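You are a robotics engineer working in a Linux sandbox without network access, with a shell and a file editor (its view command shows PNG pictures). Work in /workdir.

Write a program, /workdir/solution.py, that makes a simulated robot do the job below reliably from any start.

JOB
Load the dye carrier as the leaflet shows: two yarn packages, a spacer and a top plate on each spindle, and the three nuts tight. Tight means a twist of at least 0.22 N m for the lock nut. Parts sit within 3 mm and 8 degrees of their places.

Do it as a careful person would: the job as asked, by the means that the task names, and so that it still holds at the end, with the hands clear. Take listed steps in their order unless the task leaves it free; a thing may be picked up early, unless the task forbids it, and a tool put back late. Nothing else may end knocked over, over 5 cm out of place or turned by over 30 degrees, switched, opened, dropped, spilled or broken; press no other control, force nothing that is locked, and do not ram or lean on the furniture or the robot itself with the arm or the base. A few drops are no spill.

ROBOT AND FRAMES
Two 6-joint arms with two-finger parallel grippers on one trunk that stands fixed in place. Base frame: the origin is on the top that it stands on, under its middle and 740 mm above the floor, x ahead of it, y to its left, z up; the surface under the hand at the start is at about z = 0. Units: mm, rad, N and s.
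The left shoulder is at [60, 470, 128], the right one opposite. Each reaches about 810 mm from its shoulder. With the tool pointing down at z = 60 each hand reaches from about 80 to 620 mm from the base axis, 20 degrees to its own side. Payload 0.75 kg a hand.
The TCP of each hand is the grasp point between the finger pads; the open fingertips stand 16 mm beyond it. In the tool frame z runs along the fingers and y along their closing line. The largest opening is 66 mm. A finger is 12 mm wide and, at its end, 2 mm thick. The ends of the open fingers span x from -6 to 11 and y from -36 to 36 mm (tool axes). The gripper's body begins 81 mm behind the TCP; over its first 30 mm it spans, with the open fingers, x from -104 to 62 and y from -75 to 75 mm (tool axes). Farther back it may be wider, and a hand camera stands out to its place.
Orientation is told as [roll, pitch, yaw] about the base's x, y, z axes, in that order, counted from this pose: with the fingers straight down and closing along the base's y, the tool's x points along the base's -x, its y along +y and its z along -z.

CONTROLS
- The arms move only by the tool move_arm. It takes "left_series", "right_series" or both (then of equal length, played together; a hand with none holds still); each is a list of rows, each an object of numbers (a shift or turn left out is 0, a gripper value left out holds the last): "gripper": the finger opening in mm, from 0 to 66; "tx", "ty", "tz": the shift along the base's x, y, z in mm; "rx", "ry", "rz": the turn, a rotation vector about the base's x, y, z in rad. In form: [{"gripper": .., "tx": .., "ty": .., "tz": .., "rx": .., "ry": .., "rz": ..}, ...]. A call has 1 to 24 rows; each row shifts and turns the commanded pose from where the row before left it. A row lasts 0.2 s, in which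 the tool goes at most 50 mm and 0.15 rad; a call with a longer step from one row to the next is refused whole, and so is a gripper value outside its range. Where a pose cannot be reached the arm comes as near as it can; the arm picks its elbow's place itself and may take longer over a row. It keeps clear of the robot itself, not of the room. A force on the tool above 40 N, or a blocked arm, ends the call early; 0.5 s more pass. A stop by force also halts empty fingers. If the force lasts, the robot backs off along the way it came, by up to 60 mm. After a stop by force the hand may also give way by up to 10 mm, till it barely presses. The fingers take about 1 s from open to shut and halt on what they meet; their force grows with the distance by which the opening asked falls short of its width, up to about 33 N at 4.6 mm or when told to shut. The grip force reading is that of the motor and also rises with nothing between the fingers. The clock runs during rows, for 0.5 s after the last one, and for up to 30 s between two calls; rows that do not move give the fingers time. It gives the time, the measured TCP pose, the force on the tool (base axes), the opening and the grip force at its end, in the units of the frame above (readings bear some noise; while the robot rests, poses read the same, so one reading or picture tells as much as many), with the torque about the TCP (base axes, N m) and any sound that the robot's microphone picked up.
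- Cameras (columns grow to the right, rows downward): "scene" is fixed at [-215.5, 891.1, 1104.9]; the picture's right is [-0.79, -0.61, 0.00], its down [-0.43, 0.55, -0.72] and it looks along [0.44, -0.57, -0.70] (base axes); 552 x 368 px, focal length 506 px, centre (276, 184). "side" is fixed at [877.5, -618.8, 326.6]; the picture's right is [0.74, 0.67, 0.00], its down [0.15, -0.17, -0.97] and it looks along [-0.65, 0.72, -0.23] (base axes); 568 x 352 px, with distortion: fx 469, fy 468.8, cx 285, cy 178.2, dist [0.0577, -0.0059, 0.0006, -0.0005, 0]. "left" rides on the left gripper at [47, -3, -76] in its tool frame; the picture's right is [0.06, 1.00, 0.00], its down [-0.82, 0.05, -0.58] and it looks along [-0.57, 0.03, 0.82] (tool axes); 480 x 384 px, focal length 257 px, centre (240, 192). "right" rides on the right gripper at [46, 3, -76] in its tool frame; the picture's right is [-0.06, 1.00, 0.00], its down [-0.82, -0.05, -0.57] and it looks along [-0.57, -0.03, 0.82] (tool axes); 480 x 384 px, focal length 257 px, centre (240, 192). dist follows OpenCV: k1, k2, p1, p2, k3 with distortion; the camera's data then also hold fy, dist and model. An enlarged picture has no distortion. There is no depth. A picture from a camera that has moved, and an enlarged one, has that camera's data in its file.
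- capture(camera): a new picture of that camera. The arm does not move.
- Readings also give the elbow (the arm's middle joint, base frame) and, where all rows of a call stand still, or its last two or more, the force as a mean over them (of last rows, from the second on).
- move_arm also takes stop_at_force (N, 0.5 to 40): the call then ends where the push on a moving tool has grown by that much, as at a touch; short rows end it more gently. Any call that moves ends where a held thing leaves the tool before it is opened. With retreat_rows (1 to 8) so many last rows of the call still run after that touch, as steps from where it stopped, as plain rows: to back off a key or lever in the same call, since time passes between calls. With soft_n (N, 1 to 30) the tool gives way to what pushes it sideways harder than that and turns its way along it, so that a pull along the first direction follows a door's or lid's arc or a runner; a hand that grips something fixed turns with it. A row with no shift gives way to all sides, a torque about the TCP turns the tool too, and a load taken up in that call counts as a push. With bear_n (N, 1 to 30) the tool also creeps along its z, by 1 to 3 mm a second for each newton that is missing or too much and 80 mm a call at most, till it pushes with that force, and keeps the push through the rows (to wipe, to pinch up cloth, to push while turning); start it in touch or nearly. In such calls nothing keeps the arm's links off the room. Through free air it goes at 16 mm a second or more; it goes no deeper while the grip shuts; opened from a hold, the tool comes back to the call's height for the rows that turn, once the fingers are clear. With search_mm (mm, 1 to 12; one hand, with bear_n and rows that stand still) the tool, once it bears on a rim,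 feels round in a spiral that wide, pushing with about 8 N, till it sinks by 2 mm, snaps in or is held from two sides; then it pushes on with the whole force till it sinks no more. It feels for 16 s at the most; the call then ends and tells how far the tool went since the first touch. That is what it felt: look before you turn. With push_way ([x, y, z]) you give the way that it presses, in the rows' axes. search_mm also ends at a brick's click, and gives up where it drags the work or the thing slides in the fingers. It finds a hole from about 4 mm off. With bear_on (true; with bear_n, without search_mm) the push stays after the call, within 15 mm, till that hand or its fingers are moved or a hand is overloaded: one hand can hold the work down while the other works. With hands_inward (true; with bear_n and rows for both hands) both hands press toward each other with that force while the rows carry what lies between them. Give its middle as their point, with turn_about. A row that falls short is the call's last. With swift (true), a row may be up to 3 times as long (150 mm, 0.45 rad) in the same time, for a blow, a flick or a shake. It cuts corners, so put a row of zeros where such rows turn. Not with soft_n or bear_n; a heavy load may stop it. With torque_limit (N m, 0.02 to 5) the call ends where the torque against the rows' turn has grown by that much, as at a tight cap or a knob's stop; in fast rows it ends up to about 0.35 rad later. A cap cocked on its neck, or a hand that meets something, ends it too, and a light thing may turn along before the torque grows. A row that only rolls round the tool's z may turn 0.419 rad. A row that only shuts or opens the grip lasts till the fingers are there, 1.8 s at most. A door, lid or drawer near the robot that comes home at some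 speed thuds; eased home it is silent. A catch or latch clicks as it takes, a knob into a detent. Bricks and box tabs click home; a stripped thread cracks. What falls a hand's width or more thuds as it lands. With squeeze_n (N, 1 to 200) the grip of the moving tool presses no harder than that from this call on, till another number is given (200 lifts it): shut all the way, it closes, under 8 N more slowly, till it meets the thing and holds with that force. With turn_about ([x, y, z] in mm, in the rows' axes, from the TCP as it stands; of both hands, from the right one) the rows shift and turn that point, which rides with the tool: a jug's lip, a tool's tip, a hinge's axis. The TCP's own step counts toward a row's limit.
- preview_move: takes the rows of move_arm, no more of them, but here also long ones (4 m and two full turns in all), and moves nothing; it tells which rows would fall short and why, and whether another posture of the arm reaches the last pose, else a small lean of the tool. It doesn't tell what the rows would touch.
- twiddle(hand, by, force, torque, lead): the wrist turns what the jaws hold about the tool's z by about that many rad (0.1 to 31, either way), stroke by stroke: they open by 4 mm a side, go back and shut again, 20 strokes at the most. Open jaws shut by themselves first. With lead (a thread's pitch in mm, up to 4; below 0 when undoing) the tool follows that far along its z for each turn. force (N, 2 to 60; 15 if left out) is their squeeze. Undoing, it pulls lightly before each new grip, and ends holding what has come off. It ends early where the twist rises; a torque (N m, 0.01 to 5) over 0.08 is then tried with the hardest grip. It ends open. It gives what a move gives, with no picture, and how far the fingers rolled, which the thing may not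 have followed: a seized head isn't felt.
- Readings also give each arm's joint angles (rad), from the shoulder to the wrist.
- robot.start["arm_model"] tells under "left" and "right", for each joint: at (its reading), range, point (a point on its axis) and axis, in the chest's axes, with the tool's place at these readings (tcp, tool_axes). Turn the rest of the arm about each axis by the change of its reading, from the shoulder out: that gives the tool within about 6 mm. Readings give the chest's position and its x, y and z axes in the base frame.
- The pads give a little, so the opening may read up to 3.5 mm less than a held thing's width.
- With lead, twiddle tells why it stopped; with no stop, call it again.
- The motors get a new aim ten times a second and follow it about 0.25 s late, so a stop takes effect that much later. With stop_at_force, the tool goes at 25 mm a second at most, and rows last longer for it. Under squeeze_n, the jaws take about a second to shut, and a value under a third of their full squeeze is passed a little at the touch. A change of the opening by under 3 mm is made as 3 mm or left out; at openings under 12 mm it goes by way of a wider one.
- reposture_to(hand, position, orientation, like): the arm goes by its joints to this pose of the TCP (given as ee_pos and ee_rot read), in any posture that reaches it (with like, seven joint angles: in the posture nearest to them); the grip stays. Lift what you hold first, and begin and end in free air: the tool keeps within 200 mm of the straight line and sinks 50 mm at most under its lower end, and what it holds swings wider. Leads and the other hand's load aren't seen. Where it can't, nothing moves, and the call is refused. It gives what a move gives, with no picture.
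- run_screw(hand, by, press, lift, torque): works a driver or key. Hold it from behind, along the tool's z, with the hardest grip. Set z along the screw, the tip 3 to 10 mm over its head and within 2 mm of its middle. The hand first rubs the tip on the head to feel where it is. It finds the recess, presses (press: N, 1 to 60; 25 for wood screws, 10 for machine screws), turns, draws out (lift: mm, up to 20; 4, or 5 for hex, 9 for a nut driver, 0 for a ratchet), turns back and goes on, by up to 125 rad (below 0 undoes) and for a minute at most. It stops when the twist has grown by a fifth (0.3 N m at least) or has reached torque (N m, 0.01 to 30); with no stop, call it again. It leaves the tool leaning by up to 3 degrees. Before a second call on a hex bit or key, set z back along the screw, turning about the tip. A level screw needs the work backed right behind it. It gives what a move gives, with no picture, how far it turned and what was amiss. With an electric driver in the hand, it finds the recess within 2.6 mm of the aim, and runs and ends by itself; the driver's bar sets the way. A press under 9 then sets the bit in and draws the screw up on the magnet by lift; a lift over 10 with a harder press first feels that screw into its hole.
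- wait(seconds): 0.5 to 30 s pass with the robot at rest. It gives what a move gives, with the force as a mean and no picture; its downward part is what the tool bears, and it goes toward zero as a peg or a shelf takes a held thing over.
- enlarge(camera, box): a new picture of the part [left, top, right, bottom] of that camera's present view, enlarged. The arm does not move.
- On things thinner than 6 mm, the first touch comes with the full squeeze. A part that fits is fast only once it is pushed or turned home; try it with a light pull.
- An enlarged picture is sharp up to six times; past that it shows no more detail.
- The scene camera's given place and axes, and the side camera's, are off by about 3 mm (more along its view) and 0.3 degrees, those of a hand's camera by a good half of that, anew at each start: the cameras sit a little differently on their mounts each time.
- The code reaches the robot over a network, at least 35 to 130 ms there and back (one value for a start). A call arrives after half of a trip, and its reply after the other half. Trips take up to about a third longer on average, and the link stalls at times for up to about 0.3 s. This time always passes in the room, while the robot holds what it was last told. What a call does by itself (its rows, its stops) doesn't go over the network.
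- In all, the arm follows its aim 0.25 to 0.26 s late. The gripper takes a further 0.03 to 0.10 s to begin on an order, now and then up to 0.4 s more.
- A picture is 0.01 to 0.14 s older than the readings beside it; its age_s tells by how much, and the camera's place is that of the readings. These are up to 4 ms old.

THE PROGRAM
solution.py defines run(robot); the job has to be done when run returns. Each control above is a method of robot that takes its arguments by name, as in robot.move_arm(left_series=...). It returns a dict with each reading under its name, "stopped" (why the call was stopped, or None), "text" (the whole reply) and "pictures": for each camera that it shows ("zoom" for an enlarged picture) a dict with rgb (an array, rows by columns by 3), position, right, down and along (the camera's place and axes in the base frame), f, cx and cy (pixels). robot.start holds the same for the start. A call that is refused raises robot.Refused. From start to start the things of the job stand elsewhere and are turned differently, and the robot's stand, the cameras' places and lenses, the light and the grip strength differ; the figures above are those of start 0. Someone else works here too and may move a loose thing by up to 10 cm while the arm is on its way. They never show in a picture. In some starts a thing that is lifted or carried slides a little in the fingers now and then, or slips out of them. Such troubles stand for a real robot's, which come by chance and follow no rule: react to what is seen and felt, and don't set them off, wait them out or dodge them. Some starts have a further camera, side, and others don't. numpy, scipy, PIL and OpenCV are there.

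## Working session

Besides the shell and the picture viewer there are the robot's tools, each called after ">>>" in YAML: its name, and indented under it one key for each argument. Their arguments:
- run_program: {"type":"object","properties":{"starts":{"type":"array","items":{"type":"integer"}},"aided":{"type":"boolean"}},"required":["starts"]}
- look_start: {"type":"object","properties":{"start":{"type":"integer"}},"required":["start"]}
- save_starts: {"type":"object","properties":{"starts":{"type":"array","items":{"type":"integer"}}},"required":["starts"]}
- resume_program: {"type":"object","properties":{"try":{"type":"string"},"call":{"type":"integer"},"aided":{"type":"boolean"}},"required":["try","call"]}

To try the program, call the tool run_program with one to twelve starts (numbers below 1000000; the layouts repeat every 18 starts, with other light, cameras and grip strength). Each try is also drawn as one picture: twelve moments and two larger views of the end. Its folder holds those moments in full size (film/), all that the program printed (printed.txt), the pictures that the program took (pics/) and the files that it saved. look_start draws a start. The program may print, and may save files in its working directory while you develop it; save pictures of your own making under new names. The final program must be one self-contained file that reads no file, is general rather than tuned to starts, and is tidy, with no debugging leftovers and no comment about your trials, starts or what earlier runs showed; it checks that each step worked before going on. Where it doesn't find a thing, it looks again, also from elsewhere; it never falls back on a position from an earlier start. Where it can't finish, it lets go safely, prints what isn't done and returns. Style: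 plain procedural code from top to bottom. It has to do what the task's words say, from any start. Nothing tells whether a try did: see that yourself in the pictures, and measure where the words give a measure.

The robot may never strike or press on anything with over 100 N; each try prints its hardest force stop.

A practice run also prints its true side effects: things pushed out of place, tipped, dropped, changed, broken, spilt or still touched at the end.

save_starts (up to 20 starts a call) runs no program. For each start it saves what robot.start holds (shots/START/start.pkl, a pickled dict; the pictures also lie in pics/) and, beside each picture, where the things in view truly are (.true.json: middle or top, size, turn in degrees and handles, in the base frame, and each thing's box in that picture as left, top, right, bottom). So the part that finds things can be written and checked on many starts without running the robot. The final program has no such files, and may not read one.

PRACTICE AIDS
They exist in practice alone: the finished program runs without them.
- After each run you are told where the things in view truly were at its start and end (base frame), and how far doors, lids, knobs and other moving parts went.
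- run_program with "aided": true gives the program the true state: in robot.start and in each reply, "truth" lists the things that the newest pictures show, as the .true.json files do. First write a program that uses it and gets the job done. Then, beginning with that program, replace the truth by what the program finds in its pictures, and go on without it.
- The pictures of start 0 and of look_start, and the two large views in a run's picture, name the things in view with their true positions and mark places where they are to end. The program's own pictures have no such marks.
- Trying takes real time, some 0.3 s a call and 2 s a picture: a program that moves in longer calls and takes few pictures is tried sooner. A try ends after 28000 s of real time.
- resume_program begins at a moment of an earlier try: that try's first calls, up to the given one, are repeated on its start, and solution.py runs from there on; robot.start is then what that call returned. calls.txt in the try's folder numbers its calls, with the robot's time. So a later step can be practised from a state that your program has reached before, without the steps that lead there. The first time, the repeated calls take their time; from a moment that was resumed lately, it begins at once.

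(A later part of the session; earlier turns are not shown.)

```bash
cd /workdir; ls; ls src; wc -l src/*; cp solution_12of12.py solution.py; cat build.sh; cat final.py
```

```text
a1.py
a2.py
a3.py
a4.py
a5.py
a6.py
build.sh
d_survey.py
devlib.py
dump.py
dv.py
final.py
final_solution.py
geo.py
kin.py
m1.py
mkresume.py
mot0.py
mot1.py
pics
pp.py
rd.py
reach.py
replay.py
runs
shots
slips.py
solution.py
solution_12of12.py
src
src_v1
src_v2
src_v3
src_v4
src_v5
src_v6
start0
summ.py
t_227.py
t_86.py
t_b.py
t_b2.py
t_c7.py
t_cal.py
t_cal2.py
t_cal3.py
t_cal4.py
t_cal5.py
t_cal6.py
t_car.py
t_end.py
t_first.py
t_gf.py
t_hand.py
t_nut.py
t_plan.py
t_plan2.py
t_rim.py
t_rim2.py
t_tilt.py
t_tr.py
t_tr2.py
t_turn.py
t_turn2.py
t_zone.py
t_zone2.py
t_zone3.py
tw.py
v
vis0.py
p0_head.py
p1_arm.py
p2_plan.py
p3_vision.py
p4_measure.py
p5_job.py
p6_nuts.py
p7_run.py
x_aided.py
x_drop.py
x_log.py
x_one.py
x_probe.py
x_state.py
x_survey.py
x_tight.py
x_tight2.py
x_zone.py
    28 src/p0_head.py
   299 src/p1_arm.py
   224 src/p2_plan.py
   404 src/p3_vision.py
   164 src/p4_measure.py
   250 src/p5_job.py
   234 src/p6_nuts.py
    40 src/p7_run.py
    58 src/x_aided.py
    39 src/x_drop.py
    29 src/x_log.py
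    42 src/x_one.py
    22 src/x_probe.py
    10 src/x_state.py
    17 src/x_survey.py
     7 src/x_tight.py
    34 src/x_tight2.py
    35 src/x_zone.py
  1936 total
#!/bin/bash
# dev build: all parts + logging (+ extra files)
cd /workdir/src; cat p*.py "$@" x_log.py > ../solution.py; cd ..; python3 -c "import solution"
import re,glob
s=''.join(open(f).read() for f in sorted(glob.glob('/workdir/src/p*.py')))
lines=[l for l in s.split('\n') if not re.match(r'\s*(if .*: )?note\(',l)]
s='\n'.join(lines)
assert 'note(' not in s and 'truth' not in s
open('/workdir/final_solution.py','w').write(s)
compile(s,'f','exec');print(len(lines),'lines; longest',max(map(len,lines)))
```

```bash
cd /workdir; cat src/p0* src/p1* src/p2*
```

```text
"""Load the dye carrier: cotton packages, spacers, polyester packages, top plates and lock nuts.

Lengths are in mm and angles in rad, in the base frame unless a name or comment says otherwise.
"""
import cv2
import numpy as np
from scipy.optimize import least_squares
from scipy.spatial.transform import Rotation

UP = np.array([0.0, 0.0, 1.0])
HANDS = ('left', 'right')

# The parts in the leaflet's order. A part's place is the middle of its top face.
ORDER = ('cotton', 'spacer', 'polyester', 'plate', 'nut')
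HEIGHT = {'cotton': 60, 'spacer': 10, 'polyester': 44, 'plate': 14, 'nut': 15}
RADIUS = {'cotton': 27, 'spacer': 23, 'polyester': 27, 'plate': 25, 'nut': 15}
GRIP_WIDTH = {'cotton': 52.3, 'spacer': 44.4, 'polyester': 52.3, 'plate': 22.8, 'nut': 28.5}
OPENING = {'cotton': 66, 'spacer': 56, 'polyester': 66, 'plate': 36, 'nut': 42}
SEATED_TOP = {'washer': 31, 'cotton': 91, 'spacer': 101, 'polyester': 145, 'plate': 159, 'nut': 184}
TRAY_FLOOR = 5
SPINDLE_TIP = 180
SPINDLE_CIRCLE = 58
CARRIER_RADIUS = 94

ARM = {}
WORLD = {}


# ---------------------------------------------------------------- kinematics
# Joint vectors hold waist, shoulder, elbow, forearm roll, wrist pitch and wrist roll, with signs
# chosen so that both arms share one model.

MOVING_JOINTS = [0, 1, 3, 4, 5, 6]
FINGERS_DOWN = np.diag([-1.0, 1.0, -1.0])
DEAD_BAND = np.array([3.0, 17.0, 9.0, 4.0, 4.0, 4.0]) * 1e-3
WAIST_LIMIT = 1.34


def norm(v):
    return float(np.linalg.norm(v))


def unit(v):
    return np.asarray(v, float) / norm(v)


def turn(vector):
    return cv2.Rodrigues(np.asarray(vector, float))[0]


def turn_vector(matrix):
    return Rotation.from_matrix(matrix).as_rotvec()


def turn_onto(a, b):
    """The smallest rotation that takes the unit vector a to the unit vector b."""
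    cross = np.cross(a, b)
    if norm(cross) < 1e-9:
        return np.eye(3) if a @ b > 0 else np.diag([1.0, -1.0, -1.0])
    return turn(unit(cross) * np.arctan2(norm(cross), a @ b))


def about_y(a):
    c, s = np.cos(a), np.sin(a)
    return np.array([[c, 0, s], [0, 1, 0], [-s, 0, c]])


def about_z(a):
    c, s = np.cos(a), np.sin(a)
    return np.array([[c, -s, 0], [s, c, 0], [0, 0, 1]])


def wrapped(a):
    return (a + np.pi) % (2 * np.pi) - np.pi


def set_up_arm(start, hand):
    model = start['arm_model'][hand]
    points = np.array(model['point']) + start['chest position']
    side = np.sign(model['axis'][0][2])
    signs = np.array([side, 1, 1, side, 1, side])
    limits = np.sort(np.array(model['range'])[MOVING_JOINTS] * signs[:, None], axis=1)
    limits[0] = -WAIST_LIMIT, WAIST_LIMIT
    upper = points[3] - points[1]
    ARM[hand] = arm = {
        'signs': signs,
        'limits': limits,
        'shoulder': points[1],
        'upper': norm(upper),
        'lean': np.arccos(unit(upper)[2]) - model['at'][1],
        'fore': norm(points[5] - points[3]),
        'hand': norm(np.array(model['tcp']) + start['chest position'] - points[5]),
        'offsets': np.zeros(6),
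        'mount': np.zeros(6),
        'backlash': 0.0,
        'slack': 0.0,
        'side': np.zeros(6),
        'lag': np.c_[[0, 0.012, 0.003, 0, 0, 0], [0, 6e-5, 1e-5, 0, 0, 0], DEAD_BAND],
        'lag_doubt': np.array([np.diag([0.008, gain, 0.3 * band]) ** 2 for gain, band in
                               zip([0, 5e-5, 4e-5, 1e-4, 1e-4, 0], DEAD_BAND)]),
        'opening': start[hand + '_gripper_width'],
        'held': None,
    }
    arm['joints'] = np.array(start[hand + '_joint angles'])[MOVING_JOINTS] * signs
    arm['command'] = arm['joints'].copy()


def forward(hand, q):
    """TCP, tool axes, elbow and wrist for the joint vector q."""
    arm = ARM[hand]
    waist = about_z(q[0])
    elbow = arm['shoulder'] + arm['upper'] * (waist @ about_y(q[1] + arm['lean']))[:, 2]
    fore = waist @ about_y(q[1] + q[2])
    wrist = elbow + arm['fore'] * fore[:, 2]
    axes = fore @ about_z(q[3]) @ about_y(q[4]) @ about_z(q[5])
    return wrist + arm['hand'] * axes[:, 2], axes, elbow, wrist


def inverse(hand, tcp, axes, near=None):
    """The elbow-up joint vector for a tool pose, or None where the arm is too short."""
    arm = ARM[hand]
    reach = tcp - arm['hand'] * axes[:, 2] - arm['shoulder']
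    a, b, d = arm['upper'], arm['fore'], norm(reach)
    if not abs(a - b) + 1 < d < a + b:
        return None
    waist = np.arctan2(reach[1], reach[0])
    upper = np.arctan2(norm(reach[:2]), reach[2]) - np.arccos((a * a + d * d - b * b) / (2 * a * d))
    fore = upper + np.arccos((d * d - a * a - b * b) / (2 * a * b))
    m = (about_z(waist) @ about_y(fore)).T @ axes
    q = np.array([waist, upper - arm['lean'], fore - upper + arm['lean'], np.arctan2(m[1, 2], m[0, 2]),
                  np.arccos(np.clip(m[2, 2], -1, 1)), np.arctan2(m[2, 1], -m[2, 0])])
    return q if near is None else near + wrapped(q - near)


def correction(hand):
    """What has to be added to the joint readings to give the true joint angles."""
    arm = ARM[hand]
    return arm['offsets'] - [arm['backlash'] * arm['slack'], 0, 0, 0, 0, 0]


def true_joints(hand):
    return ARM[hand]['joints'] + correction(hand)


def tool_pose(hand):
    return forward(hand, true_joints(hand))[:2]


def limit_margin(hand, q):
    """How far the true joint vector q stays from the joints' stops."""
    reading = q - ARM[hand]['offsets']
    limits = ARM[hand]['limits']
    return min((reading - limits[:, 0]).min(), (limits[:, 1] - reading).min())


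def elbow_bend(hand, q):
    return q[2] - ARM[hand]['lean'] - max(ARM[hand]['offsets'][2], 0)


# ---------------------------------------------------------------- motion
# The soft joints rest off their command by a sag, which grows with the lever of the arm's weight,
# and by a friction band. Both are learned from every move and added to the next command.

def lag_terms(hand, q, side):
    _, axes, elbow, wrist = forward(hand, q)
    outward = about_z(q[0])[:, 0]
    weight = wrist + 80 * axes[:, 2]
    fall = np.cross(weight - wrist, -UP)
    pitch_axis = axes @ about_z(-q[5])[:, 1]
    levers = [0, ((weight + elbow) / 2 - ARM[hand]['shoulder']) @ outward * 1.4 - 300,
              (weight - elbow) @ outward - 280, fall @ unit(wrist - elbow), fall @ pitch_axis, 0]
    return np.c_[np.ones(6), levers, -side]


def command_for(hand, q, side):
    arm = ARM[hand]
    aim = q - (lag_terms(hand, q, side) * arm['lag']).sum(axis=1)
    return np.clip(aim, arm['limits'][:, 0] + 0.004, arm['limits'][:, 1] - 0.004)


def learn_lag(hand, changes):
    arm = ARM[hand]
    terms = lag_terms(hand, arm['joints'], arm['side'])
    for j, change in enumerate(changes):
        doubt = arm['lag_doubt'][j]
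        doubt += np.diag([0.0007 + 0.004 * min(abs(change), 1), 0, 0.0002]) ** 2
        if change * arm['side'][j] > 0.002:
            gain = doubt @ terms[j] / (terms[j] @ doubt @ terms[j] + 0.002 ** 2)
            surprise = arm['joints'][j] - arm['command'][j] - terms[j] @ arm['lag'][j]
            arm['lag'][j] += gain * np.clip(surprise, -0.025, 0.025)
            doubt -= np.outer(gain, terms[j] @ doubt)


def take_readings(reply):
    for hand, arm in ARM.items():
        q = np.array(reply[hand + '_joint angles'])[MOVING_JOINTS] * arm['signs']
        arm['slack'] = np.clip(arm['slack'] + (q[0] - arm['joints'][0]) / max(arm['backlash'], 1e-3), -1, 1)
        arm['joints'] = q
        arm['opening'] = reply[hand + '_gripper_width']
        arm['torque'] = np.array(reply[hand + '_ft_torque'])
    return reply


def reading_for(hand, q):
    """The joint readings at which the arm will truly stand at q, coming from where it is."""
    arm = ARM[hand]
    change = q[0] - true_joints(hand)[0]
    slack = np.sign(change) if abs(change) > 0.001 else arm['slack']
    return q - arm['offsets'] + [arm['backlash'] * slack, 0, 0, 0, 0, 0]


def command_joints(robot, hand, command):
    tcp, axes = forward(hand, command)[:2]
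    return take_readings(robot.reposture_to(
        hand=hand, position=tcp.tolist(),
        orientation=Rotation.from_matrix(axes @ FINGERS_DOWN).as_euler('xyz').tolist(),
        like=np.insert(command * ARM[hand]['signs'], 2, 0).tolist()))


def finish_move(robot, hand, reply, command, side):
    """Note the arm's new command and tell whether the move ran to its end.

    A move that is cut short leaves the command unknown, so the arm is then told to stay where it is.
    """
    arm = ARM[hand]
    arrived = not reply['stopped'] and 'out of reach' not in reply['text']
    arm['side'] = side * arrived
    arm['command'] = command if arrived else command_for(hand, arm['joints'], arm['side'])
    if not arrived:
        note('STOP', hand, reply['stopped'], [line for line in reply['text'].split('\n') if 'reach' in line])
        try:
            command_joints(robot, hand, arm['command'])
        except robot.Refused:
            note('refused to stay')
            arm['command'] = arm['joints'].copy()
    return arrived


def rows_between(a, b):
    shift, spin = b[0] - a[0], turn_vector(b[1] @ a[1].T)
    count = int(max(norm(shift) / 49, norm(spin) / 0.147)) + 1
    return [dict(zip(('tx', 'ty', 'tz', 'rx', 'ry', 'rz'), (np.r_[shift, spin] / count).tolist()))
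            for _ in range(count)]


def follow(robot, hand, path, free=True, opening=None, **options):
    """Move through a list of true joint vectors. `free` says that the hand touches nothing."""
    arm = ARM[hand]
    before = goal = arm['joints']
    command, side = arm['command'], arm['side']
    rows = [] if opening is None else [{'gripper': opening}]
    for q in path:
        reading = reading_for(hand, q)
        side = np.where(np.abs(reading - goal) > 0.0015 / len(path), np.sign(reading - goal), side)
        aim = command_for(hand, reading, side)
        rows += rows_between(forward(hand, command), forward(hand, aim))
        goal, command = reading, aim
    rows.append({})
    for first in range(0, len(rows), 24):
        reply = take_readings(robot.move_arm(**{hand + '_series': rows[first:first + 24]}, **options))
        if not finish_move(robot, hand, reply, command, side):
            return False
    if free:
        learn_lag(hand, goal - before)
    return True


def joint_line(a, b, step):
    return list(np.linspace(a, b, int(np.abs(b - a).max() / step) + 2)[1:])


def move_joints(robot, hand, q):
    """Go quickly to the true joint vector q; shoulder and elbow rather end too high than too low."""
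    arm = ARM[hand]
    goal = reading_for(hand, q)
    change = np.where(np.abs(goal - arm['joints']) > 0.06, goal - arm['joints'], 0)
    side = np.where(change, np.sign(change), [0, -1, -1, 0, 0, 0])
    command = command_for(hand, goal, side)
    try:
        reply = command_joints(robot, hand, command)
    except robot.Refused:
        note('refused', hand, arm['joints'], command)
        return follow(robot, hand, joint_line(true_joints(hand), q, 0.09))
    if not finish_move(robot, hand, reply, command, side):
        return False
    learn_lag(hand, change)
    return True


def glide(robot, hand, tcp, axes=None, step=30, free=True, opening=None):
    """Move the tool along a straight line, `step` mm a row, as far as the arm reaches."""
    origin, start_axes = tool_pose(hand)
    spin = np.zeros(3) if axes is None else turn_vector(axes @ start_axes.T)
    count = int(max(norm(tcp - origin) / step, norm(spin) / 0.11)) + 1
    shares = np.arange(1, count + 1) / count
    if count > 1:
        shares = np.insert(shares, -1, 1 - 0.3 / count)
    path = [true_joints(hand)]
    for share in shares:
        q = inverse(hand, origin + share * (tcp - origin), turn(share * spin) @ start_axes, path[-1])
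        if q is None or np.abs(q - path[-1]).max() > 0.8:
            break
        path.append(q)
    return follow(robot, hand, path[1:], free, opening) and len(path) > len(shares)


def creep(robot, hand, tcp, axes, sides=None):
    """Come down on a pose with each joint arriving from a set side, so that its friction repeats.

    Without `sides` they are those that the joints keep on the way further down. Gives the sides.
    """
    q = inverse(hand, tcp, axes, true_joints(hand))
    lower = inverse(hand, tcp - 10 * UP, axes, q)
    if q is None or lower is None:
        return sides
    if sides is None:
        sides = np.where(lower - q > [0, -0.002, 0, 0, 0, 0], 1, -1)
    run_up = sides * np.maximum(np.abs(lower - q), 0.01)
    path = joint_line(true_joints(hand), q - run_up, 0.05) + [q - share * run_up for share in (1, 0.55, 0.2, 0)]
    if follow(robot, hand, path, free=False):
        ARM[hand]['lag'][:, 0] += 0.6 * np.clip(true_joints(hand) - q, -0.015, 0.015)
    note('  creep', (true_joints(hand) - q) * 1e3, tool_pose(hand)[0] - tcp)
    return sides


def set_fingers(robot, hand, opening):
    take_readings(robot.move_arm(**{hand + '_series': [{'gripper': opening}]}))


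# ---------------------------------------------------------------- clearance and choice of poses

LIFT = 85
BESIDE_PART = (80, 35)
BESIDE_SPINDLE = (32, 60)
HOVER = 9


def box_points(x, y, z):
    """Points on the faces of a box, at most 12 mm apart."""
    grid = np.stack(np.meshgrid(*[np.linspace(a, b, int(abs(b - a) / 12) + 2) for a, b in (x, y, z)]), -1)
    inside = np.zeros(grid.shape[:3], bool)
    inside[1:-1, 1:-1, 1:-1] = True
    return grid[~inside]


HAND_BODY = np.vstack([
    box_points((-25, 25), (-76, 76), (-98, -72)),
    box_points((-28, 28), (-32, 32), (-235, -98)),
    box_points((-105, -55), (-25, 25), (-145, -83)),
    box_points((-55, 62), (-22, 22), (-111, -81)),
    box_points((25, 62), (-18, 18), (-95, -62)),
])


def finger_points(opening):
    points = []
    for z in np.linspace(16, -62, 9):
        share = min((16 - z) / 61, 1)
        for x in np.linspace(-6 - 18 * share, 6 + 24 * share, 5):
            for y in opening / 2 + np.linspace(0, 2 + 30 * share, 3):
                points += [(x, y, z), (x, -y, z)]
    return np.array(points)


def obstacles(without=None):
    """Everything the hand has to keep off, as upright cylinders (x, y, radius, top)."""
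    found = [(0, 0, 35, 900), (0, 0, 65, 70)] + WORLD['clutter']
    found += [(*arm['shoulder'][:2], radius, top) for arm in ARM.values() for radius, top in ((105, 20), (92, 170))]
    for part in WORLD['loose']:
        if part is not without:
            half = HEIGHT[part['kind']] / 2
            middle, lean = part['top'] - half * part['axis'], norm(part['axis'][:2])
            radius = RADIUS[part['kind']]
            found.append((*middle[:2], radius + half * lean, middle[2] + half * abs(part['axis'][2]) + radius * lean))
    if WORLD['spindles'] is not None:
        found.append((*WORLD['spindles'].mean(axis=0), CARRIER_RADIUS, SEATED_TOP['washer']))
        for place, stack in zip(WORLD['spindles'], WORLD['stacks']):
            found.append((*place, 7, SPINDLE_TIP))
            found += [(*place, RADIUS[kind], top) for kind, top in stack.items()]
    return np.array(found, float)


def gap(points, cylinders):
    """The least gap between the points and the cylinders, 99 at the most."""
    low, high = points.min(axis=0), points.max(axis=0)
    apart = np.maximum(low[:2] - cylinders[:, :2], cylinders[:, :2] - high[:2]).max(axis=1) - cylinders[:, 2]
    near = cylinders[np.maximum(apart, low[2] - cylinders[:, 3]) < 99]
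    sideways = np.hypot(points[:, :1] - near[:, 0], points[:, 1:2] - near[:, 1]) - near[:, 2]
    return np.maximum(sideways, points[:, 2:] - near[:, 3]).min(initial=99)


def clearance(hand, q, cylinders, fingers):
    """The least gap between the hand and its surroundings; a tray's rim counts as being everywhere."""
    tcp, axes, elbow, wrist = forward(hand, q)
    body, tips = HAND_BODY @ axes.T + tcp, fingers @ axes.T + tcp
    forearm = np.linspace(wrist, elbow, 12)
    return min(gap(body, cylinders), gap(tips, cylinders) + 2, gap(forearm, cylinders) - 35, body[:, 2].min() - 14)


def planned_grip(kind, tilt):
    """A part's top and axis in the tool frame, for a tool that leans so that its camera is over the bore."""
    if kind in ('cotton', 'polyester'):
        along, depth = max(47 / np.tan(tilt) - 76, -8), 12
    else:
        along, depth = 11, {'spacer': 0.5, 'plate': 0.5, 'nut': 3}[kind]
    axis = np.array([np.sin(tilt), 0, -np.cos(tilt)])
    return {'kind': kind, 'top': np.array([0, 0, along]) + depth * axis, 'axis': axis}


def pose_holding(grip, top, heading, axis=UP):
    """The tool pose that has the gripped part's top and axis there, the fingers pointing along `heading`."""
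    upright = turn_onto(grip['axis'], UP)
    axes = turn_onto(UP, axis) @ about_z(heading - np.arctan2(upright[1, 2], upright[0, 2])) @ upright
    return top - axes @ grip['top'], axes


def pose_over_part(grip, part, heading, height, back=0):
    top = part['top'] + height * part['axis'] - back * about_z(heading)[:, 0]
    return pose_holding(grip, top, heading, part['axis'])


def pose_over_spindle(grip, index, heading, height, back=0):
    top = np.r_[WORLD['spindles'][index], SPINDLE_TIP + height + HEIGHT[grip['kind']]]
    return pose_holding(grip, top - back * about_z(heading)[:, 0], heading)


def posture_cost(hand, q):
    """Zero for an easy posture, rising near full stretch, a straight wrist, a joint's stop or the arm's foot."""
    if q is None or limit_margin(hand, q) < 0.05 or elbow_bend(hand, q) < 0.25 or q[4] < 0.2 or abs(q[3]) > 2:
        return np.inf
    tcp, _, _, wrist = forward(hand, q)
    line = np.linspace(tcp, wrist, 6) - ARM[hand]['shoulder']
    from_foot = np.hypot(np.hypot(*line[:, :2].T), np.maximum(line[:, 2] + 20, 0)).min()
    return (40 * max(0.65 - elbow_bend(hand, q), 0) + 25 * max(0.6 - q[4], 0)
            + 60 * max(0.15 - limit_margin(hand, q), 0) + 2 * max(155 - from_foot, 0))


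def shunning(heading, shunned):
    """A cost for having the fingers close along the same line as in an attempt that failed."""
    return sum(40 * np.cos(heading - other) ** 12 for other in shunned)


def plan_release(hand, grip, index, shunned=()):
    """The best way to bring a part down on a spindle: (cost, heading, height of its top at release)."""
    kind, place = grip['kind'], WORLD['spindles'][index]
    outward = np.arctan2(*(place - ARM[hand]['shoulder'][:2])[::-1])
    cylinders, fingers = obstacles(), finger_points(OPENING[kind])
    own = np.hypot(*(cylinders[:, :2] - place).T) < 1
    cylinders = cylinders[~own | (cylinders[:, 2] < 10)]
    best = (np.inf, None, None)
    for swerve in np.radians([10, 14, 20, 28, 36, 44, 52, 60, 70, 80]):
        for heading in (outward + swerve, outward - swerve):
            way = [inverse(hand, *pose_over_spindle(grip, index, heading, *offset))
                   for offset in ((HOVER + 8,), BESIDE_SPINDLE)]
            cost = max(posture_cost(hand, q) for q in way)
            if cost == np.inf or np.ptp(way, axis=0)[5] > 1:
                continue
            cost += 4 * swerve + shunning(heading, shunned)
            for height in np.arange(SEATED_TOP[kind], SPINDLE_TIP + HEIGHT[kind] - 8, 5):
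                if cost + 0.25 * (height - SEATED_TOP[kind]) >= best[0]:
                    break
                q = inverse(hand, *pose_holding(grip, np.r_[place, height], heading))
                if posture_cost(hand, q) < np.inf and clearance(hand, q, cylinders, fingers) > 7:
                    best = (cost + 0.25 * (height - SEATED_TOP[kind]), heading, height)
    return best


def plan_grasp(hand, grip, part, wrist_roll):
    """The best heading to grip a part from: (cost, heading)."""
    cylinders, fingers = obstacles(part), finger_points(OPENING[part['kind']])
    closing = np.vstack([fingers, finger_points(GRIP_WIDTH[part['kind']])])
    best = (np.inf, None)
    for heading in np.radians(np.arange(0, 360, 7.5)):
        way = [inverse(hand, *pose_over_part(grip, part, heading, *offset)) for offset in ((0,), (LIFT,), BESIDE_PART)]
        cost = max(posture_cost(hand, q) for q in way)
        if cost == np.inf or np.ptp(way, axis=0)[5] > 1:
            continue
        q = way[0]
        cost += 1.2 * abs(q[5] - wrist_roll) + 2 * abs(q[3]) + shunning(heading, part.get('shunned', ()))
        tcp, axes, _, wrist = forward(hand, q)
        cost += 0.3 * max(wrist[0] - max(part['top'][0], 380), 0)
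        cost += 4 * max(4 - gap(closing @ axes.T + tcp, WORLD['rims']), 0)
        if cost < best[0]:
            room = min(clearance(hand, q, cylinders, fingers) for q in way)
            cost += 2 * max(12 - room, 0) if room > 3 else np.inf
            best = min(best, (cost, heading), key=lambda choice: choice[0])
    return best


def plan_transfer(kind, index):
    """The cheapest way to take a loose part to a spindle: (cost, hand, part, grip, heading of the grasp)."""
    best = (np.inf, None, None, None, None)
    for hand in HANDS:
        side = np.sign(ARM[hand]['shoulder'][1])
        for tilt in (30, 33, 36, 39, 42):
            grip = planned_grip(kind, np.radians(tilt))
            cost, heading, height = plan_release(hand, grip, index)
            cost += 0.7 * (tilt - 30)
            for part in WORLD['loose']:
                across = 10 * (side * part['top'][1] < 0)
                if part['kind'] == kind and cost + across < best[0]:
                    q = inverse(hand, *pose_holding(grip, np.r_[WORLD['spindles'][index], height], heading))
                    extra, grasp = plan_grasp(hand, grip, part, q[5])
                    if cost + across + extra < best[0]:
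                        best = (cost + across + extra, hand, part, grip, grasp)
    return best


def path_risk(hand, a, b):
    """How much the joints' straight way from a to b grazes things, given that the arm may sag."""
    arm = ARM[hand]
    cylinders, points = obstacles() + (0, 0, 0, 16), finger_points(arm['opening'])
    if arm['held']:
        kind, top, axis = (arm['held'][key] for key in ('kind', 'top', 'axis'))
        rim = np.vstack([circle(top - depth * axis, axis, share * RADIUS[kind], 16)
                         for depth in (0, HEIGHT[kind] / 2, HEIGHT[kind]) for share in (0.3, 0.65, 1)])
        points = np.vstack([points, rim])
    return sum(max(12 - clearance(hand, q, cylinders, points), 0) ** 2 for q in joint_line(a, b, 0.04))


def circle(centre, axis, radius, count):
    angles = np.arange(count) * 2 * np.pi / count
    return centre + radius * np.c_[np.cos(angles), np.sin(angles), 0 * angles] @ turn_onto(UP, axis).T


def raised(hand, q, height):
    """The pose q with its TCP at least that high, drawn toward the shoulder if the arm is too short."""
    tcp, axes = forward(hand, q)[:2]
    inward = unit(np.r_[ARM[hand]['shoulder'][:2] - tcp[:2], 0])
    for back in range(0, 200, 10):
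        high = inverse(hand, np.r_[tcp[:2], max(tcp[2], height)] + back * inward, axes, q)
        if high is not None and elbow_bend(hand, high) > 0.3:
            limits = ARM[hand]['limits'] + ARM[hand]['offsets'][:, None]
            return np.clip(high, limits[:, 0] + 0.04, limits[:, 1] - 0.04)
    return q


def travel(robot, hand, goal):
    """Go to the true joint vector `goal`, over raised way points where the direct way is not clear."""
    start = true_joints(hand)
    routes = [[goal]]
    for height in (170, 240, 280, 320):
        first, last = raised(hand, start, height), raised(hand, goal, height)
        routes += [[first, goal], [last, goal], [first, last, goal]]
    best = (np.inf, None)
    for route in sorted(routes, key=len):
        if best[0] > 10 * len(route):
            risk = 10 * len(route) + sum(path_risk(hand, a, b) for a, b in zip([start] + route, route))
            best = min(best, (risk, route), key=lambda choice: choice[0])
    if best[0] > 30: note('travel', hand, len(best[1]), best[0])
    return all(move_joints(robot, hand, q) for q in best[1])
```

```bash
cd /workdir; cat src/p3*
```

```text
# ---------------------------------------------------------------- pictures

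BLURS = (8.0, 4.0, 2.0, 1.0)


def make_view(hand, picture):
    """A hand camera's picture with the arm's state, the pixels free of the fingers and its edges."""
    arm = ARM[hand]
    tcp, axes = forward(hand, arm['joints'])[:2]
    given = Rotation.from_matrix(np.c_[picture['right'], picture['down'], picture['along']]).as_matrix()
    view = {'hand': hand, 'joints': arm['joints'].copy(), 'slack': arm['slack'],
            'mount': (axes.T @ (picture['position'] - tcp), axes.T @ given),
            'rgb': np.asarray(picture['rgb'], np.float32), 'f': picture['f'],
            'centre': np.array([picture['cx'], picture['cy']]) - 0.5}
    view['free'] = np.ones(view['rgb'].shape[:2], np.float32)
    fingers = (finger_points(arm['opening']) - view['mount'][0]) @ view['mount'][1]
    for points in (fingers[0::2], fingers[1::2]):
        points = points[points[:, 2] > 8]
        pixels = view['centre'] + view['f'] * points[:, :2] / points[:, 2:]
        cv2.fillConvexPoly(view['free'], cv2.convexHull(pixels.astype(np.int32)), 0)
    view['edges'] = edge_fields(view['rgb'], view['free'])
    place_camera(view)
    return view


def place_camera(view):
    """Set the camera's true place and axes from the arm's present calibration."""
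    arm = ARM[view['hand']]
    q = view['joints'] + arm['offsets'] - [arm['backlash'] * view['slack'], 0, 0, 0, 0, 0]
    tcp, axes = view['tool'] = forward(view['hand'], q)[:2]
    view['eye'] = tcp + axes @ (view['mount'][0] + arm['mount'][:3])
    view['axes'] = axes @ view['mount'][1] @ turn(arm['mount'][3:])


def project(view, points):
    local = (points - view['eye']) @ view['axes']
    return view['centre'] + view['f'] * local[..., :2] / np.maximum(local[..., 2:], 1e-3)


def point_at_height(view, pixel, height):
    ray = view['axes'] @ np.r_[(pixel - view['centre']) / view['f'], 1]
    return view['eye'] + ray * (height - view['eye'][2]) / ray[2]


def sample(image, pixels):
    pixels = np.clip(pixels, -9, 9000).astype(np.float32)
    return cv2.remap(image, pixels if pixels.ndim == 3 else pixels[None], None, cv2.INTER_LINEAR)


def edge_fields(rgb, free):
    """Thinned colour edges as vectors of their doubled angle, blurred from coarse to fine."""
    smooth = cv2.GaussianBlur(rgb, (0, 0), 0.8)
    dx, dy = (cv2.Scharr(smooth, -1, *way) / 32 for way in ((1, 0), (0, 1)))
    cos, sin = (dx * dx - dy * dy).mean(axis=2), 2 * (dx * dy).mean(axis=2)
    power = np.hypot(cos, sin) + 1e-6
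    angle = np.arctan2(sin, cos) / 2
    pixels = np.dstack(np.indices(power.shape)[::-1])
    across = np.dstack([np.cos(angle), np.sin(angle)])
    ridge = (power >= sample(power, pixels + across)) & (power > sample(power, pixels - across))
    strength = np.sqrt(power)
    weight = ridge * free * strength / (strength + 2 + 3 * np.median(strength))
    field = np.dstack([cos, sin]) * (weight / power)[..., None]
    return {blur: cv2.GaussianBlur(field, (0, 0), blur) * np.float32(2.5 * blur) for blur in BLURS}


# ---------------------------------------------------------------- fitting shapes to edges
# A shape is a list of upright tubes (x, y, bore, radius, low, high) and of circles (x, y, z, radius).

PROFILE = {
    'cotton': [(12.5, 0.3, 4), (24, 4, 56), (27, 7, 53)],
    'polyester': [(12.5, 0.3, 4), (24, 4, 40), (27, 7, 37)],
    'spacer': [(23, 0.5, 9.5)],
    'plate': [(11.85, 0.3, 11), (25, 11, 12.5)],
    'nut': [(14.35, 0.5, 10)],
}
BORE = {'cotton': 6.5, 'polyester': 6.5, 'spacer': 6.5, 'plate': 6.5, 'nut': 5.4}
CHAMFER = {'cotton': 1.2, 'polyester': 1.2, 'spacer': 1.0, 'plate': 0.5, 'nut': 0.85}
RIM = ([(0, 0, -1, CARRIER_RADIUS, 4, 24)], [])
WASHER = ([(0, 0, -1, 14, -3, 0), (0, 0, -1, 6, 0, 20)], [(0, 0, -7, 26)])
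TIP = ([(0, 0, -1, 5, -23, -1)], [(0, 0, 0, 4)])


def part_shape(kind, x=0, y=0, z=0):
    bore, chamfer = BORE[kind], CHAMFER[kind]
    tubes = [(x, y, bore, radius, z - low, z - high) for radius, high, low in PROFILE[kind]]
    return tubes, [(x, y, z, bore + chamfer), (x, y, z - chamfer, bore), (x, y, z + chamfer - HEIGHT[kind], bore)]


def spindle_offsets(yaw):
    return circle(np.zeros(3), UP, SPINDLE_CIRCLE, 3) @ about_z(yaw).T


def joined(shapes):
    return [tube for shape in shapes for tube in shape[0]], [ring for shape in shapes for ring in shape[1]]


def spindle_shape(stack, x=0, y=0):
    bare = ([(x, y, -1, 14, 28, 31), (x, y, -1, 6, 31, 157), (x, y, -1, 5, 157, SPINDLE_TIP - 1)],
            [(x, y, 24, 26), (x, y, SPINDLE_TIP, 4)])
    return joined([bare] + [part_shape(kind, x, y, top) for kind, top in stack.items()])


def carrier_shape():
    return joined([RIM] + [spindle_shape(stack, x, y) for (x, y, _), stack in zip(spindle_offsets(0), WORLD['stacks'])])


def unhidden(points, eye, tubes):
    """Which points can be seen from the eye past all the tubes."""
    seen = np.ones(len(points), bool)
    rays = eye - points
    for x, y, bore, radius, low, high in tubes:
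        shares = np.clip(np.sort((np.array([low, high]) - points[:, 2:]) / (rays[:, 2:] + 1e-9), axis=1), 0, 1)
        start = points[:, :2] - (x, y)
        nearest = -(start * rays[:, :2]).sum(axis=1) / ((rays[:, :2] ** 2).sum(axis=1) + 1e-9)
        apart = [np.hypot(*(start + share[:, None] * rays[:, :2]).T)
                 for share in (np.clip(nearest, *shares.T), *shares.T)]
        seen &= ~((shares[:, 1] > shares[:, 0] + 1e-4) & (apart[0] < radius - 0.02)
                  & (np.maximum(*apart[1:]) > bore + 0.02))
    return seen


def outline(shape, eye):
    """Points and directions of the shape's edges that can be seen from the eye, in the shape's frame."""
    tubes, circles = shape
    points, ways = [], []
    for x, y, z, radius in circles + [(x, y, z, radius) for x, y, _, radius, *ends in tubes for z in ends]:
        rim = circle(np.zeros(3), UP, 1, int(10 * np.sqrt(radius)))
        points.append((x, y, z) + radius * rim)
        ways.append(np.cross(UP, rim))
    for x, y, _, radius, low, high in tubes:
        away, count = norm(eye[:2] - (x, y)), int((high - low) / 4)
        if away > radius and count:
            for side in (-1, 1):
                angle = np.arctan2(eye[1] - y, eye[0] - x) + side * np.arccos(radius / away)
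                foot = (x, y, 0) + radius * about_z(angle)[:, 0]
                points.append(foot + np.linspace(low, high, count + 2)[1:-1, None] * UP)
                ways.append(np.tile(UP, (count, 1)))
    points, ways = np.vstack(points), np.vstack(ways)
    seen = unhidden(points, eye, tubes)
    return points[seen], ways[seen]


def edge_match(views, shape, place, frame, steps, blur):
    """The summed edge strength along the shape for each step (shift, turn), its points in sight and in all."""
    total, in_sight, count = np.zeros(len(steps)), 0, 0
    turns = Rotation.from_rotvec(steps[:, 3:]).as_matrix() @ frame
    middle = steps.mean(axis=0)
    for view in views:
        points, ways = outline(shape, (view['eye'] - place - middle[:3]) @ turn(middle[3:]) @ frame)
        to_camera = (turns.transpose(0, 2, 1) @ view['axes']).astype(np.float32)
        local = points.astype(np.float32) @ to_camera + ((place + steps[:, None, :3] - view['eye']) @ view['axes'])
        flat = local[..., :2] / np.maximum(local[..., 2:], 1)
        pixels = view['centre'] + view['f'] * flat
        way = ways @ to_camera.mean(axis=0)
        way = way[:, :2] - flat.mean(axis=0) * way[:, 2:]
        angle = 2 * np.arctan2(way[:, 1], way[:, 0])
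        field = sample(view['edges'][blur], pixels)
        total -= field[..., 0] @ np.cos(angle) + field[..., 1] @ np.sin(angle)
        in_sight += sample(view['free'], pixels.mean(axis=0)).sum()
        count += len(points)
    return total, in_sight, count


def fit_shape(views, shape, place, frame, spread, count=240):
    """Search about a pose, `spread` wide in each of its six numbers, for the best match with the edges.

    Gives the place, the frame, the mean edge strength of the points in sight and their share of all.
    """
    spread = np.asarray(spread, float)
    reach = max(norm(spread[:2]) * view['f'] / norm(place - view['eye']) for view in views)
    random = np.random.default_rng(0)
    mean, root = np.zeros(6), np.eye(6)
    for blur in [blur for blur in BLURS if blur < max(reach / 2, 2.1)]:
        for _ in range(4):
            draws = random.standard_normal((count // 2, 6)) @ root.T
            draws = mean + np.vstack([draws, -draws])
            score = edge_match(views, shape, place, frame, draws * spread, blur)[0]
            best = draws[np.argsort(0.3 * (draws ** 2).sum(axis=1) - score)[:count // 10]]
            root = np.linalg.cholesky((best - mean).T @ (best - mean) / len(best) + 0.05 * root @ root.T)
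            mean = best.mean(axis=0)
    step = mean * spread
    score, in_sight, points = edge_match(views, shape, place, frame, step[None], BLURS[-1])
    return place + step[:3], turn(step[3:]) @ frame, score[0] / max(in_sight, 1), in_sight / max(points, 1)


def fit_part(views, kind, top, axis=UP, shift=3.0, rise=3.0, lean=0.12, count=240):
    spread = [shift, shift, rise, lean, lean, 0]
    top, frame, quality, in_sight = fit_shape(views, part_shape(kind), top, turn_onto(UP, axis), spread, count)
    return {'kind': kind, 'top': top, 'axis': frame[:, 2], 'quality': quality, 'in_sight': in_sight}


# ---------------------------------------------------------------- finding parts by colour

def ramp(value, low, high):
    return np.clip((value - low) / (high - low), 0, 1)


def colour_rings(view, kind):
    """What a part looks like from above, as (likeness of each pixel, inner radius, outer radius)."""
    red, green, blue = view['rgb'].transpose(2, 0, 1) / 255
    light = view['rgb'].max(axis=2) / 255
    is_red = ramp((red - np.maximum(green, blue)) / (light + 0.08), 0.2, 0.35)
    is_blue = ramp((blue - np.maximum(red, green)) / (light + 0.08), 0.15, 0.3)
    is_pale = ramp(red, 0.3, 0.45) * (1 - is_blue)
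    if kind == 'cotton':
        return [(is_red, 7, 12), (is_pale * (1 - is_red), 15, 23)]
    if kind == 'polyester':
        return [(is_blue, 7, 12), (is_pale, 15, 23)]
    if kind == 'spacer':
        is_dark = (1 - ramp(light, 0.42, 0.55)) * (1 - is_blue) * (1 - ramp(green - red, 0.05, 0.1))
        return [(is_dark, 9, 21), (np.maximum(is_blue, ramp(light, 0.35, 0.5)), 26, 31)]
    is_hole = np.maximum(is_blue, ramp(cv2.dilate(light, np.ones((15, 15))) - light, 0.08, 0.2))
    is_gold = ramp((np.minimum(red, 1.25 * green) - blue) / (light + 0.08), 0.3, 0.45)
    if kind == 'plate':
        is_metal = is_pale * (1 - is_red) * (1 - is_gold)
        return [(is_metal, 8, 11), (is_metal, 12, 19), (is_hole, 0, 4)]
    is_gold = np.maximum(is_gold, ramp(green, 0.95, 0.99))
    return [(is_gold, 7, 13), (1 - is_gold, 18, 22)]


def colour_candidates(view, kind):
    """Places in the work area where the colours fit a part that stands on a tray or on the table."""
    cell = 1.5
    grid = np.stack(np.broadcast_arrays(np.arange(20, 600, cell)[:, None], np.arange(-560, 560, cell),
                                        HEIGHT[kind] + TRAY_FLOOR - 1), axis=-1)
    pixels = project(view, grid)
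    free, likeness = sample(view['free'], pixels), 1
    for image, inner, outer in colour_rings(view, kind):
        half = int(outer / cell) + 1
        radii = cell * np.hypot(*np.mgrid[-half:half + 1, -half:half + 1])
        ring = ((radii >= inner) & (radii <= outer)).astype(np.float32)
        ring /= ring.sum()
        likeness *= (cv2.filter2D(sample(image, pixels) * free, -1, ring)
                     / np.maximum(cv2.filter2D(free, -1, ring), 0.7))
    likeness = cv2.GaussianBlur(likeness, (0, 0), 1)
    found = []
    while likeness.max() > 0.62 and len(found) < 12:
        i, j = np.unravel_index(likeness.argmax(), likeness.shape)
        found.append(grid[i, j])
        cv2.circle(likeness, (int(j), int(i)), 16, 0, -1)
    return found


def sight_parts(view):
    """The loose parts in a picture, as sightings (view, kind, pixel of the top's middle)."""
    fits = [fit_part([view], kind, top, shift=2, rise=6, count=120)
            for kind in ORDER if missing(kind) for top in colour_candidates(view, kind)]
    return [(view, part['kind'], project(view, part['top']))
            for part in fits if part['quality'] > 0.38 and part['in_sight'] > 0.6]


def missing(kind):
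    return sum(kind not in stack for stack in WORLD['stacks'])


def find_carrier(views, near_yaw):
    """Search the work area for the carrier's rim, then for its turn: (middle, yaw, quality)."""
    spindle = spindle_shape(min(WORLD['stacks'], key=len))
    yaws = near_yaw + np.radians(np.arange(-60, 60, 2))
    steps = np.array([(x, y, 0, 0, 0, 0) for x in range(-220, 221, 4) for y in range(-180, 181, 4)], float)
    around = np.array([320.0, 20.0, 0.0])
    score = edge_match(views, RIM, around, np.eye(3), steps, 2.0)[0]
    fits = []
    for _ in range(2):
        step = steps[score.argmax()]
        score[np.abs(steps - step).max(axis=1) < 20] = -np.inf
        feet = np.pad(np.vstack([spindle_offsets(yaw) for yaw in yaws]), ((0, 0), (0, 3)))
        match = edge_match(views, spindle, around + step[:3], np.eye(3), feet, 2.0)[0].reshape(-1, 3).sum(axis=1)
        fits.append(fit_carrier(views, around + step[:3], yaws[match.argmax()]))
    return max(fits, key=lambda fit: fit[2])


def fit_carrier(views, middle, yaw, shift=3.0, spin=0.04):
    middle, frame, quality, in_sight = fit_shape(views, carrier_shape(), middle, about_z(yaw),
                                                 [shift, shift, 0, 0, 0, spin], 120)
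    return middle, yaw + turn_vector(frame @ about_z(-yaw))[2], quality * min(in_sight * len(views) / 0.15, 1)


# ---------------------------------------------------------------- calibration
# The joints' true zeros, the waist's backlash and the cameras' mounts are found from the way the
# same things lie in pictures taken from different postures.

CALIBRATION_SPREAD = np.r_[[0.04] * 6, [2.0] * 3, [0.004] * 3, 0.005]


def apply_calibration(numbers, views):
    for arm, own in zip(ARM.values(), numbers[:26].reshape(2, 13) * CALIBRATION_SPREAD):
        arm['offsets'], arm['mount'], arm['backlash'] = own[:6], own[6:12], own[12]
    for view in views:
        place_camera(view)


def softened(errors):
    """Residuals whose squares grow only with the logarithm, so that a false match does little harm."""
    size = (errors ** 2).sum(axis=-1, keepdims=True) / 6 + 1e-12
    return (errors * np.sqrt(np.log1p(size) / size)).ravel()


def sighted_place(sighting):
    view, kind, pixel = sighting
    return point_at_height(view, pixel, HEIGHT[kind] + TRAY_FLOOR)


def matching_pairs(first, second):
    """Pairs of sightings of the same parts in two pictures, by the shift that matches the most."""
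    pairs = [(a, b) for a in first for b in second if a[1] == b[1]]
    shifts = np.array([sighted_place(a) - sighted_place(b) for a, b in pairs]).reshape(-1, 3)
    groups = [np.linalg.norm(shifts - shift, axis=1) < 14 for shift in shifts]
    worth = [group.sum() - (norm(shift) / 45) ** 2 for group, shift in zip(groups, shifts)]
    if not pairs or max(worth) < 1.5:
        return []
    return [pair for pair, agrees in zip(pairs, groups[np.argmax(worth)]) if agrees]


def clusters(sightings):
    """Sightings grouped by part, the best attested first."""
    groups = []
    for sighting in sightings:
        for group in groups:
            if group[0][1] == sighting[1] and norm(sighted_place(group[0]) - sighted_place(sighting)) < 20:
                group.append(sighting)
                break
        else:
            groups.append([sighting])
    return sorted(groups, key=len, reverse=True)


def align_views(views, seen):
    """A first calibration that makes the pictures agree on where the parts stand."""
    pairs = [pair for i, first in enumerate(seen) for second in seen[:i] for pair in matching_pairs(first, second)]
    sightings = {id(sighting): sighting for pair in pairs for sighting in pair}

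    def residuals(numbers, scale):
        apply_calibration(numbers, views)
        places = {key: sighted_place(sighting) for key, sighting in sightings.items()}
        return np.r_[numbers, softened(np.array([places[id(a)] - places[id(b)] for a, b in pairs]) / scale)]

    numbers = np.zeros(26)
    for scale in (15, 4):
        numbers = least_squares(residuals, numbers, args=(scale,), max_nfev=8).x
    apply_calibration(numbers, views)
    return numbers


def carrier_marks(middle, yaw):
    """The middles of the three washers, then the three spindle tips."""
    return np.vstack([middle + spindle_offsets(yaw) + height * UP for height in (SEATED_TOP['washer'], SPINDLE_TIP)])


def sight_carrier_marks(view, middle, yaw):
    found = []
    for index, mark in enumerate(carrier_marks(middle, yaw)):
        if sample(view['free'], project(view, mark[None])).min() == 1:
            shape = WASHER if index < 3 else TIP
            place, _, quality, in_sight = fit_shape([view], shape, mark, np.eye(3), [2, 2, 0, 0, 0, 0], 80)
            if quality > 0.3 and in_sight > 0.7:
                found.append((view, index, project(view, place)))
    return found


def adjust_bundle(numbers, views, groups, carrier, marks):
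    """Fit the calibration, the parts' places and the carrier's to all sightings together."""
    heights = np.array([HEIGHT[group[0][1]] + TRAY_FLOOR for group in groups])
    rows = [(view, 6 + index, pixel) for index, group in enumerate(groups) for view, _, pixel in group] + marks
    per_view = [(view, [row[1] for row in rows if row[0] is view],
                 np.array([row[2] for row in rows if row[0] is view]).reshape(-1, 2)) for view in views]

    def residuals(unknown, scale):
        apply_calibration(unknown, views)
        tops = unknown[29:].reshape(-1, 3)
        places = np.vstack([carrier_marks(np.r_[unknown[26:28], 0], unknown[28]), tops])
        errors = np.vstack([project(view, places[indices]) - pixels for view, indices, pixels in per_view])
        return np.r_[unknown[:26], (unknown[26:29] - first_guess) / (100, 100, 1), softened(errors / scale),
                     softened((tops[:, 2:] - heights[:, None]) / (2 * scale))]

    tops = [np.median([sighted_place(sighting) for sighting in group], axis=0) for group in groups]
    first_guess = np.r_[carrier[0][:2], carrier[1]]
    unknown = np.r_[numbers, first_guess, np.ravel(tops)]
    for scale in (5, 1.5, 0.3):
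        unknown = least_squares(residuals, unknown, args=(scale,), max_nfev=12).x
    apply_calibration(unknown, views)
    return unknown[:26], (np.r_[unknown[26:28], 0], unknown[28])


def calibrate(views, seen):
    """Calibrate both arms on the survey's pictures. Gives the carrier's middle and yaw, or None.

    Each hand finds the carrier by itself; making the two agree ties the arms together.
    """
    by_hand = [[view for view in views if view['hand'] == hand] for hand in HANDS]
    if sum(map(len, seen)) < 20 or min(map(len, by_hand)) < 4:
        return None
    numbers, carrier, marks = align_views(views, seen), (np.zeros(3), 0), []
    for stage in range(3):
        groups, marks = [group for group in clusters(sum(seen, [])) if len(group) > 1], []
        for own in by_hand if stage else []:
            *carrier, quality = find_carrier(own, carrier[1]) if stage == 1 else fit_carrier(own, *carrier)
            if quality < 0.2:
                return None
            marks += [mark for view in own for mark in sight_carrier_marks(view, *carrier)]
        numbers, carrier = adjust_bundle(numbers, views, groups, carrier, marks)
    return carrier if fit_carrier(views, *carrier)[2] > 0.33 else None
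```

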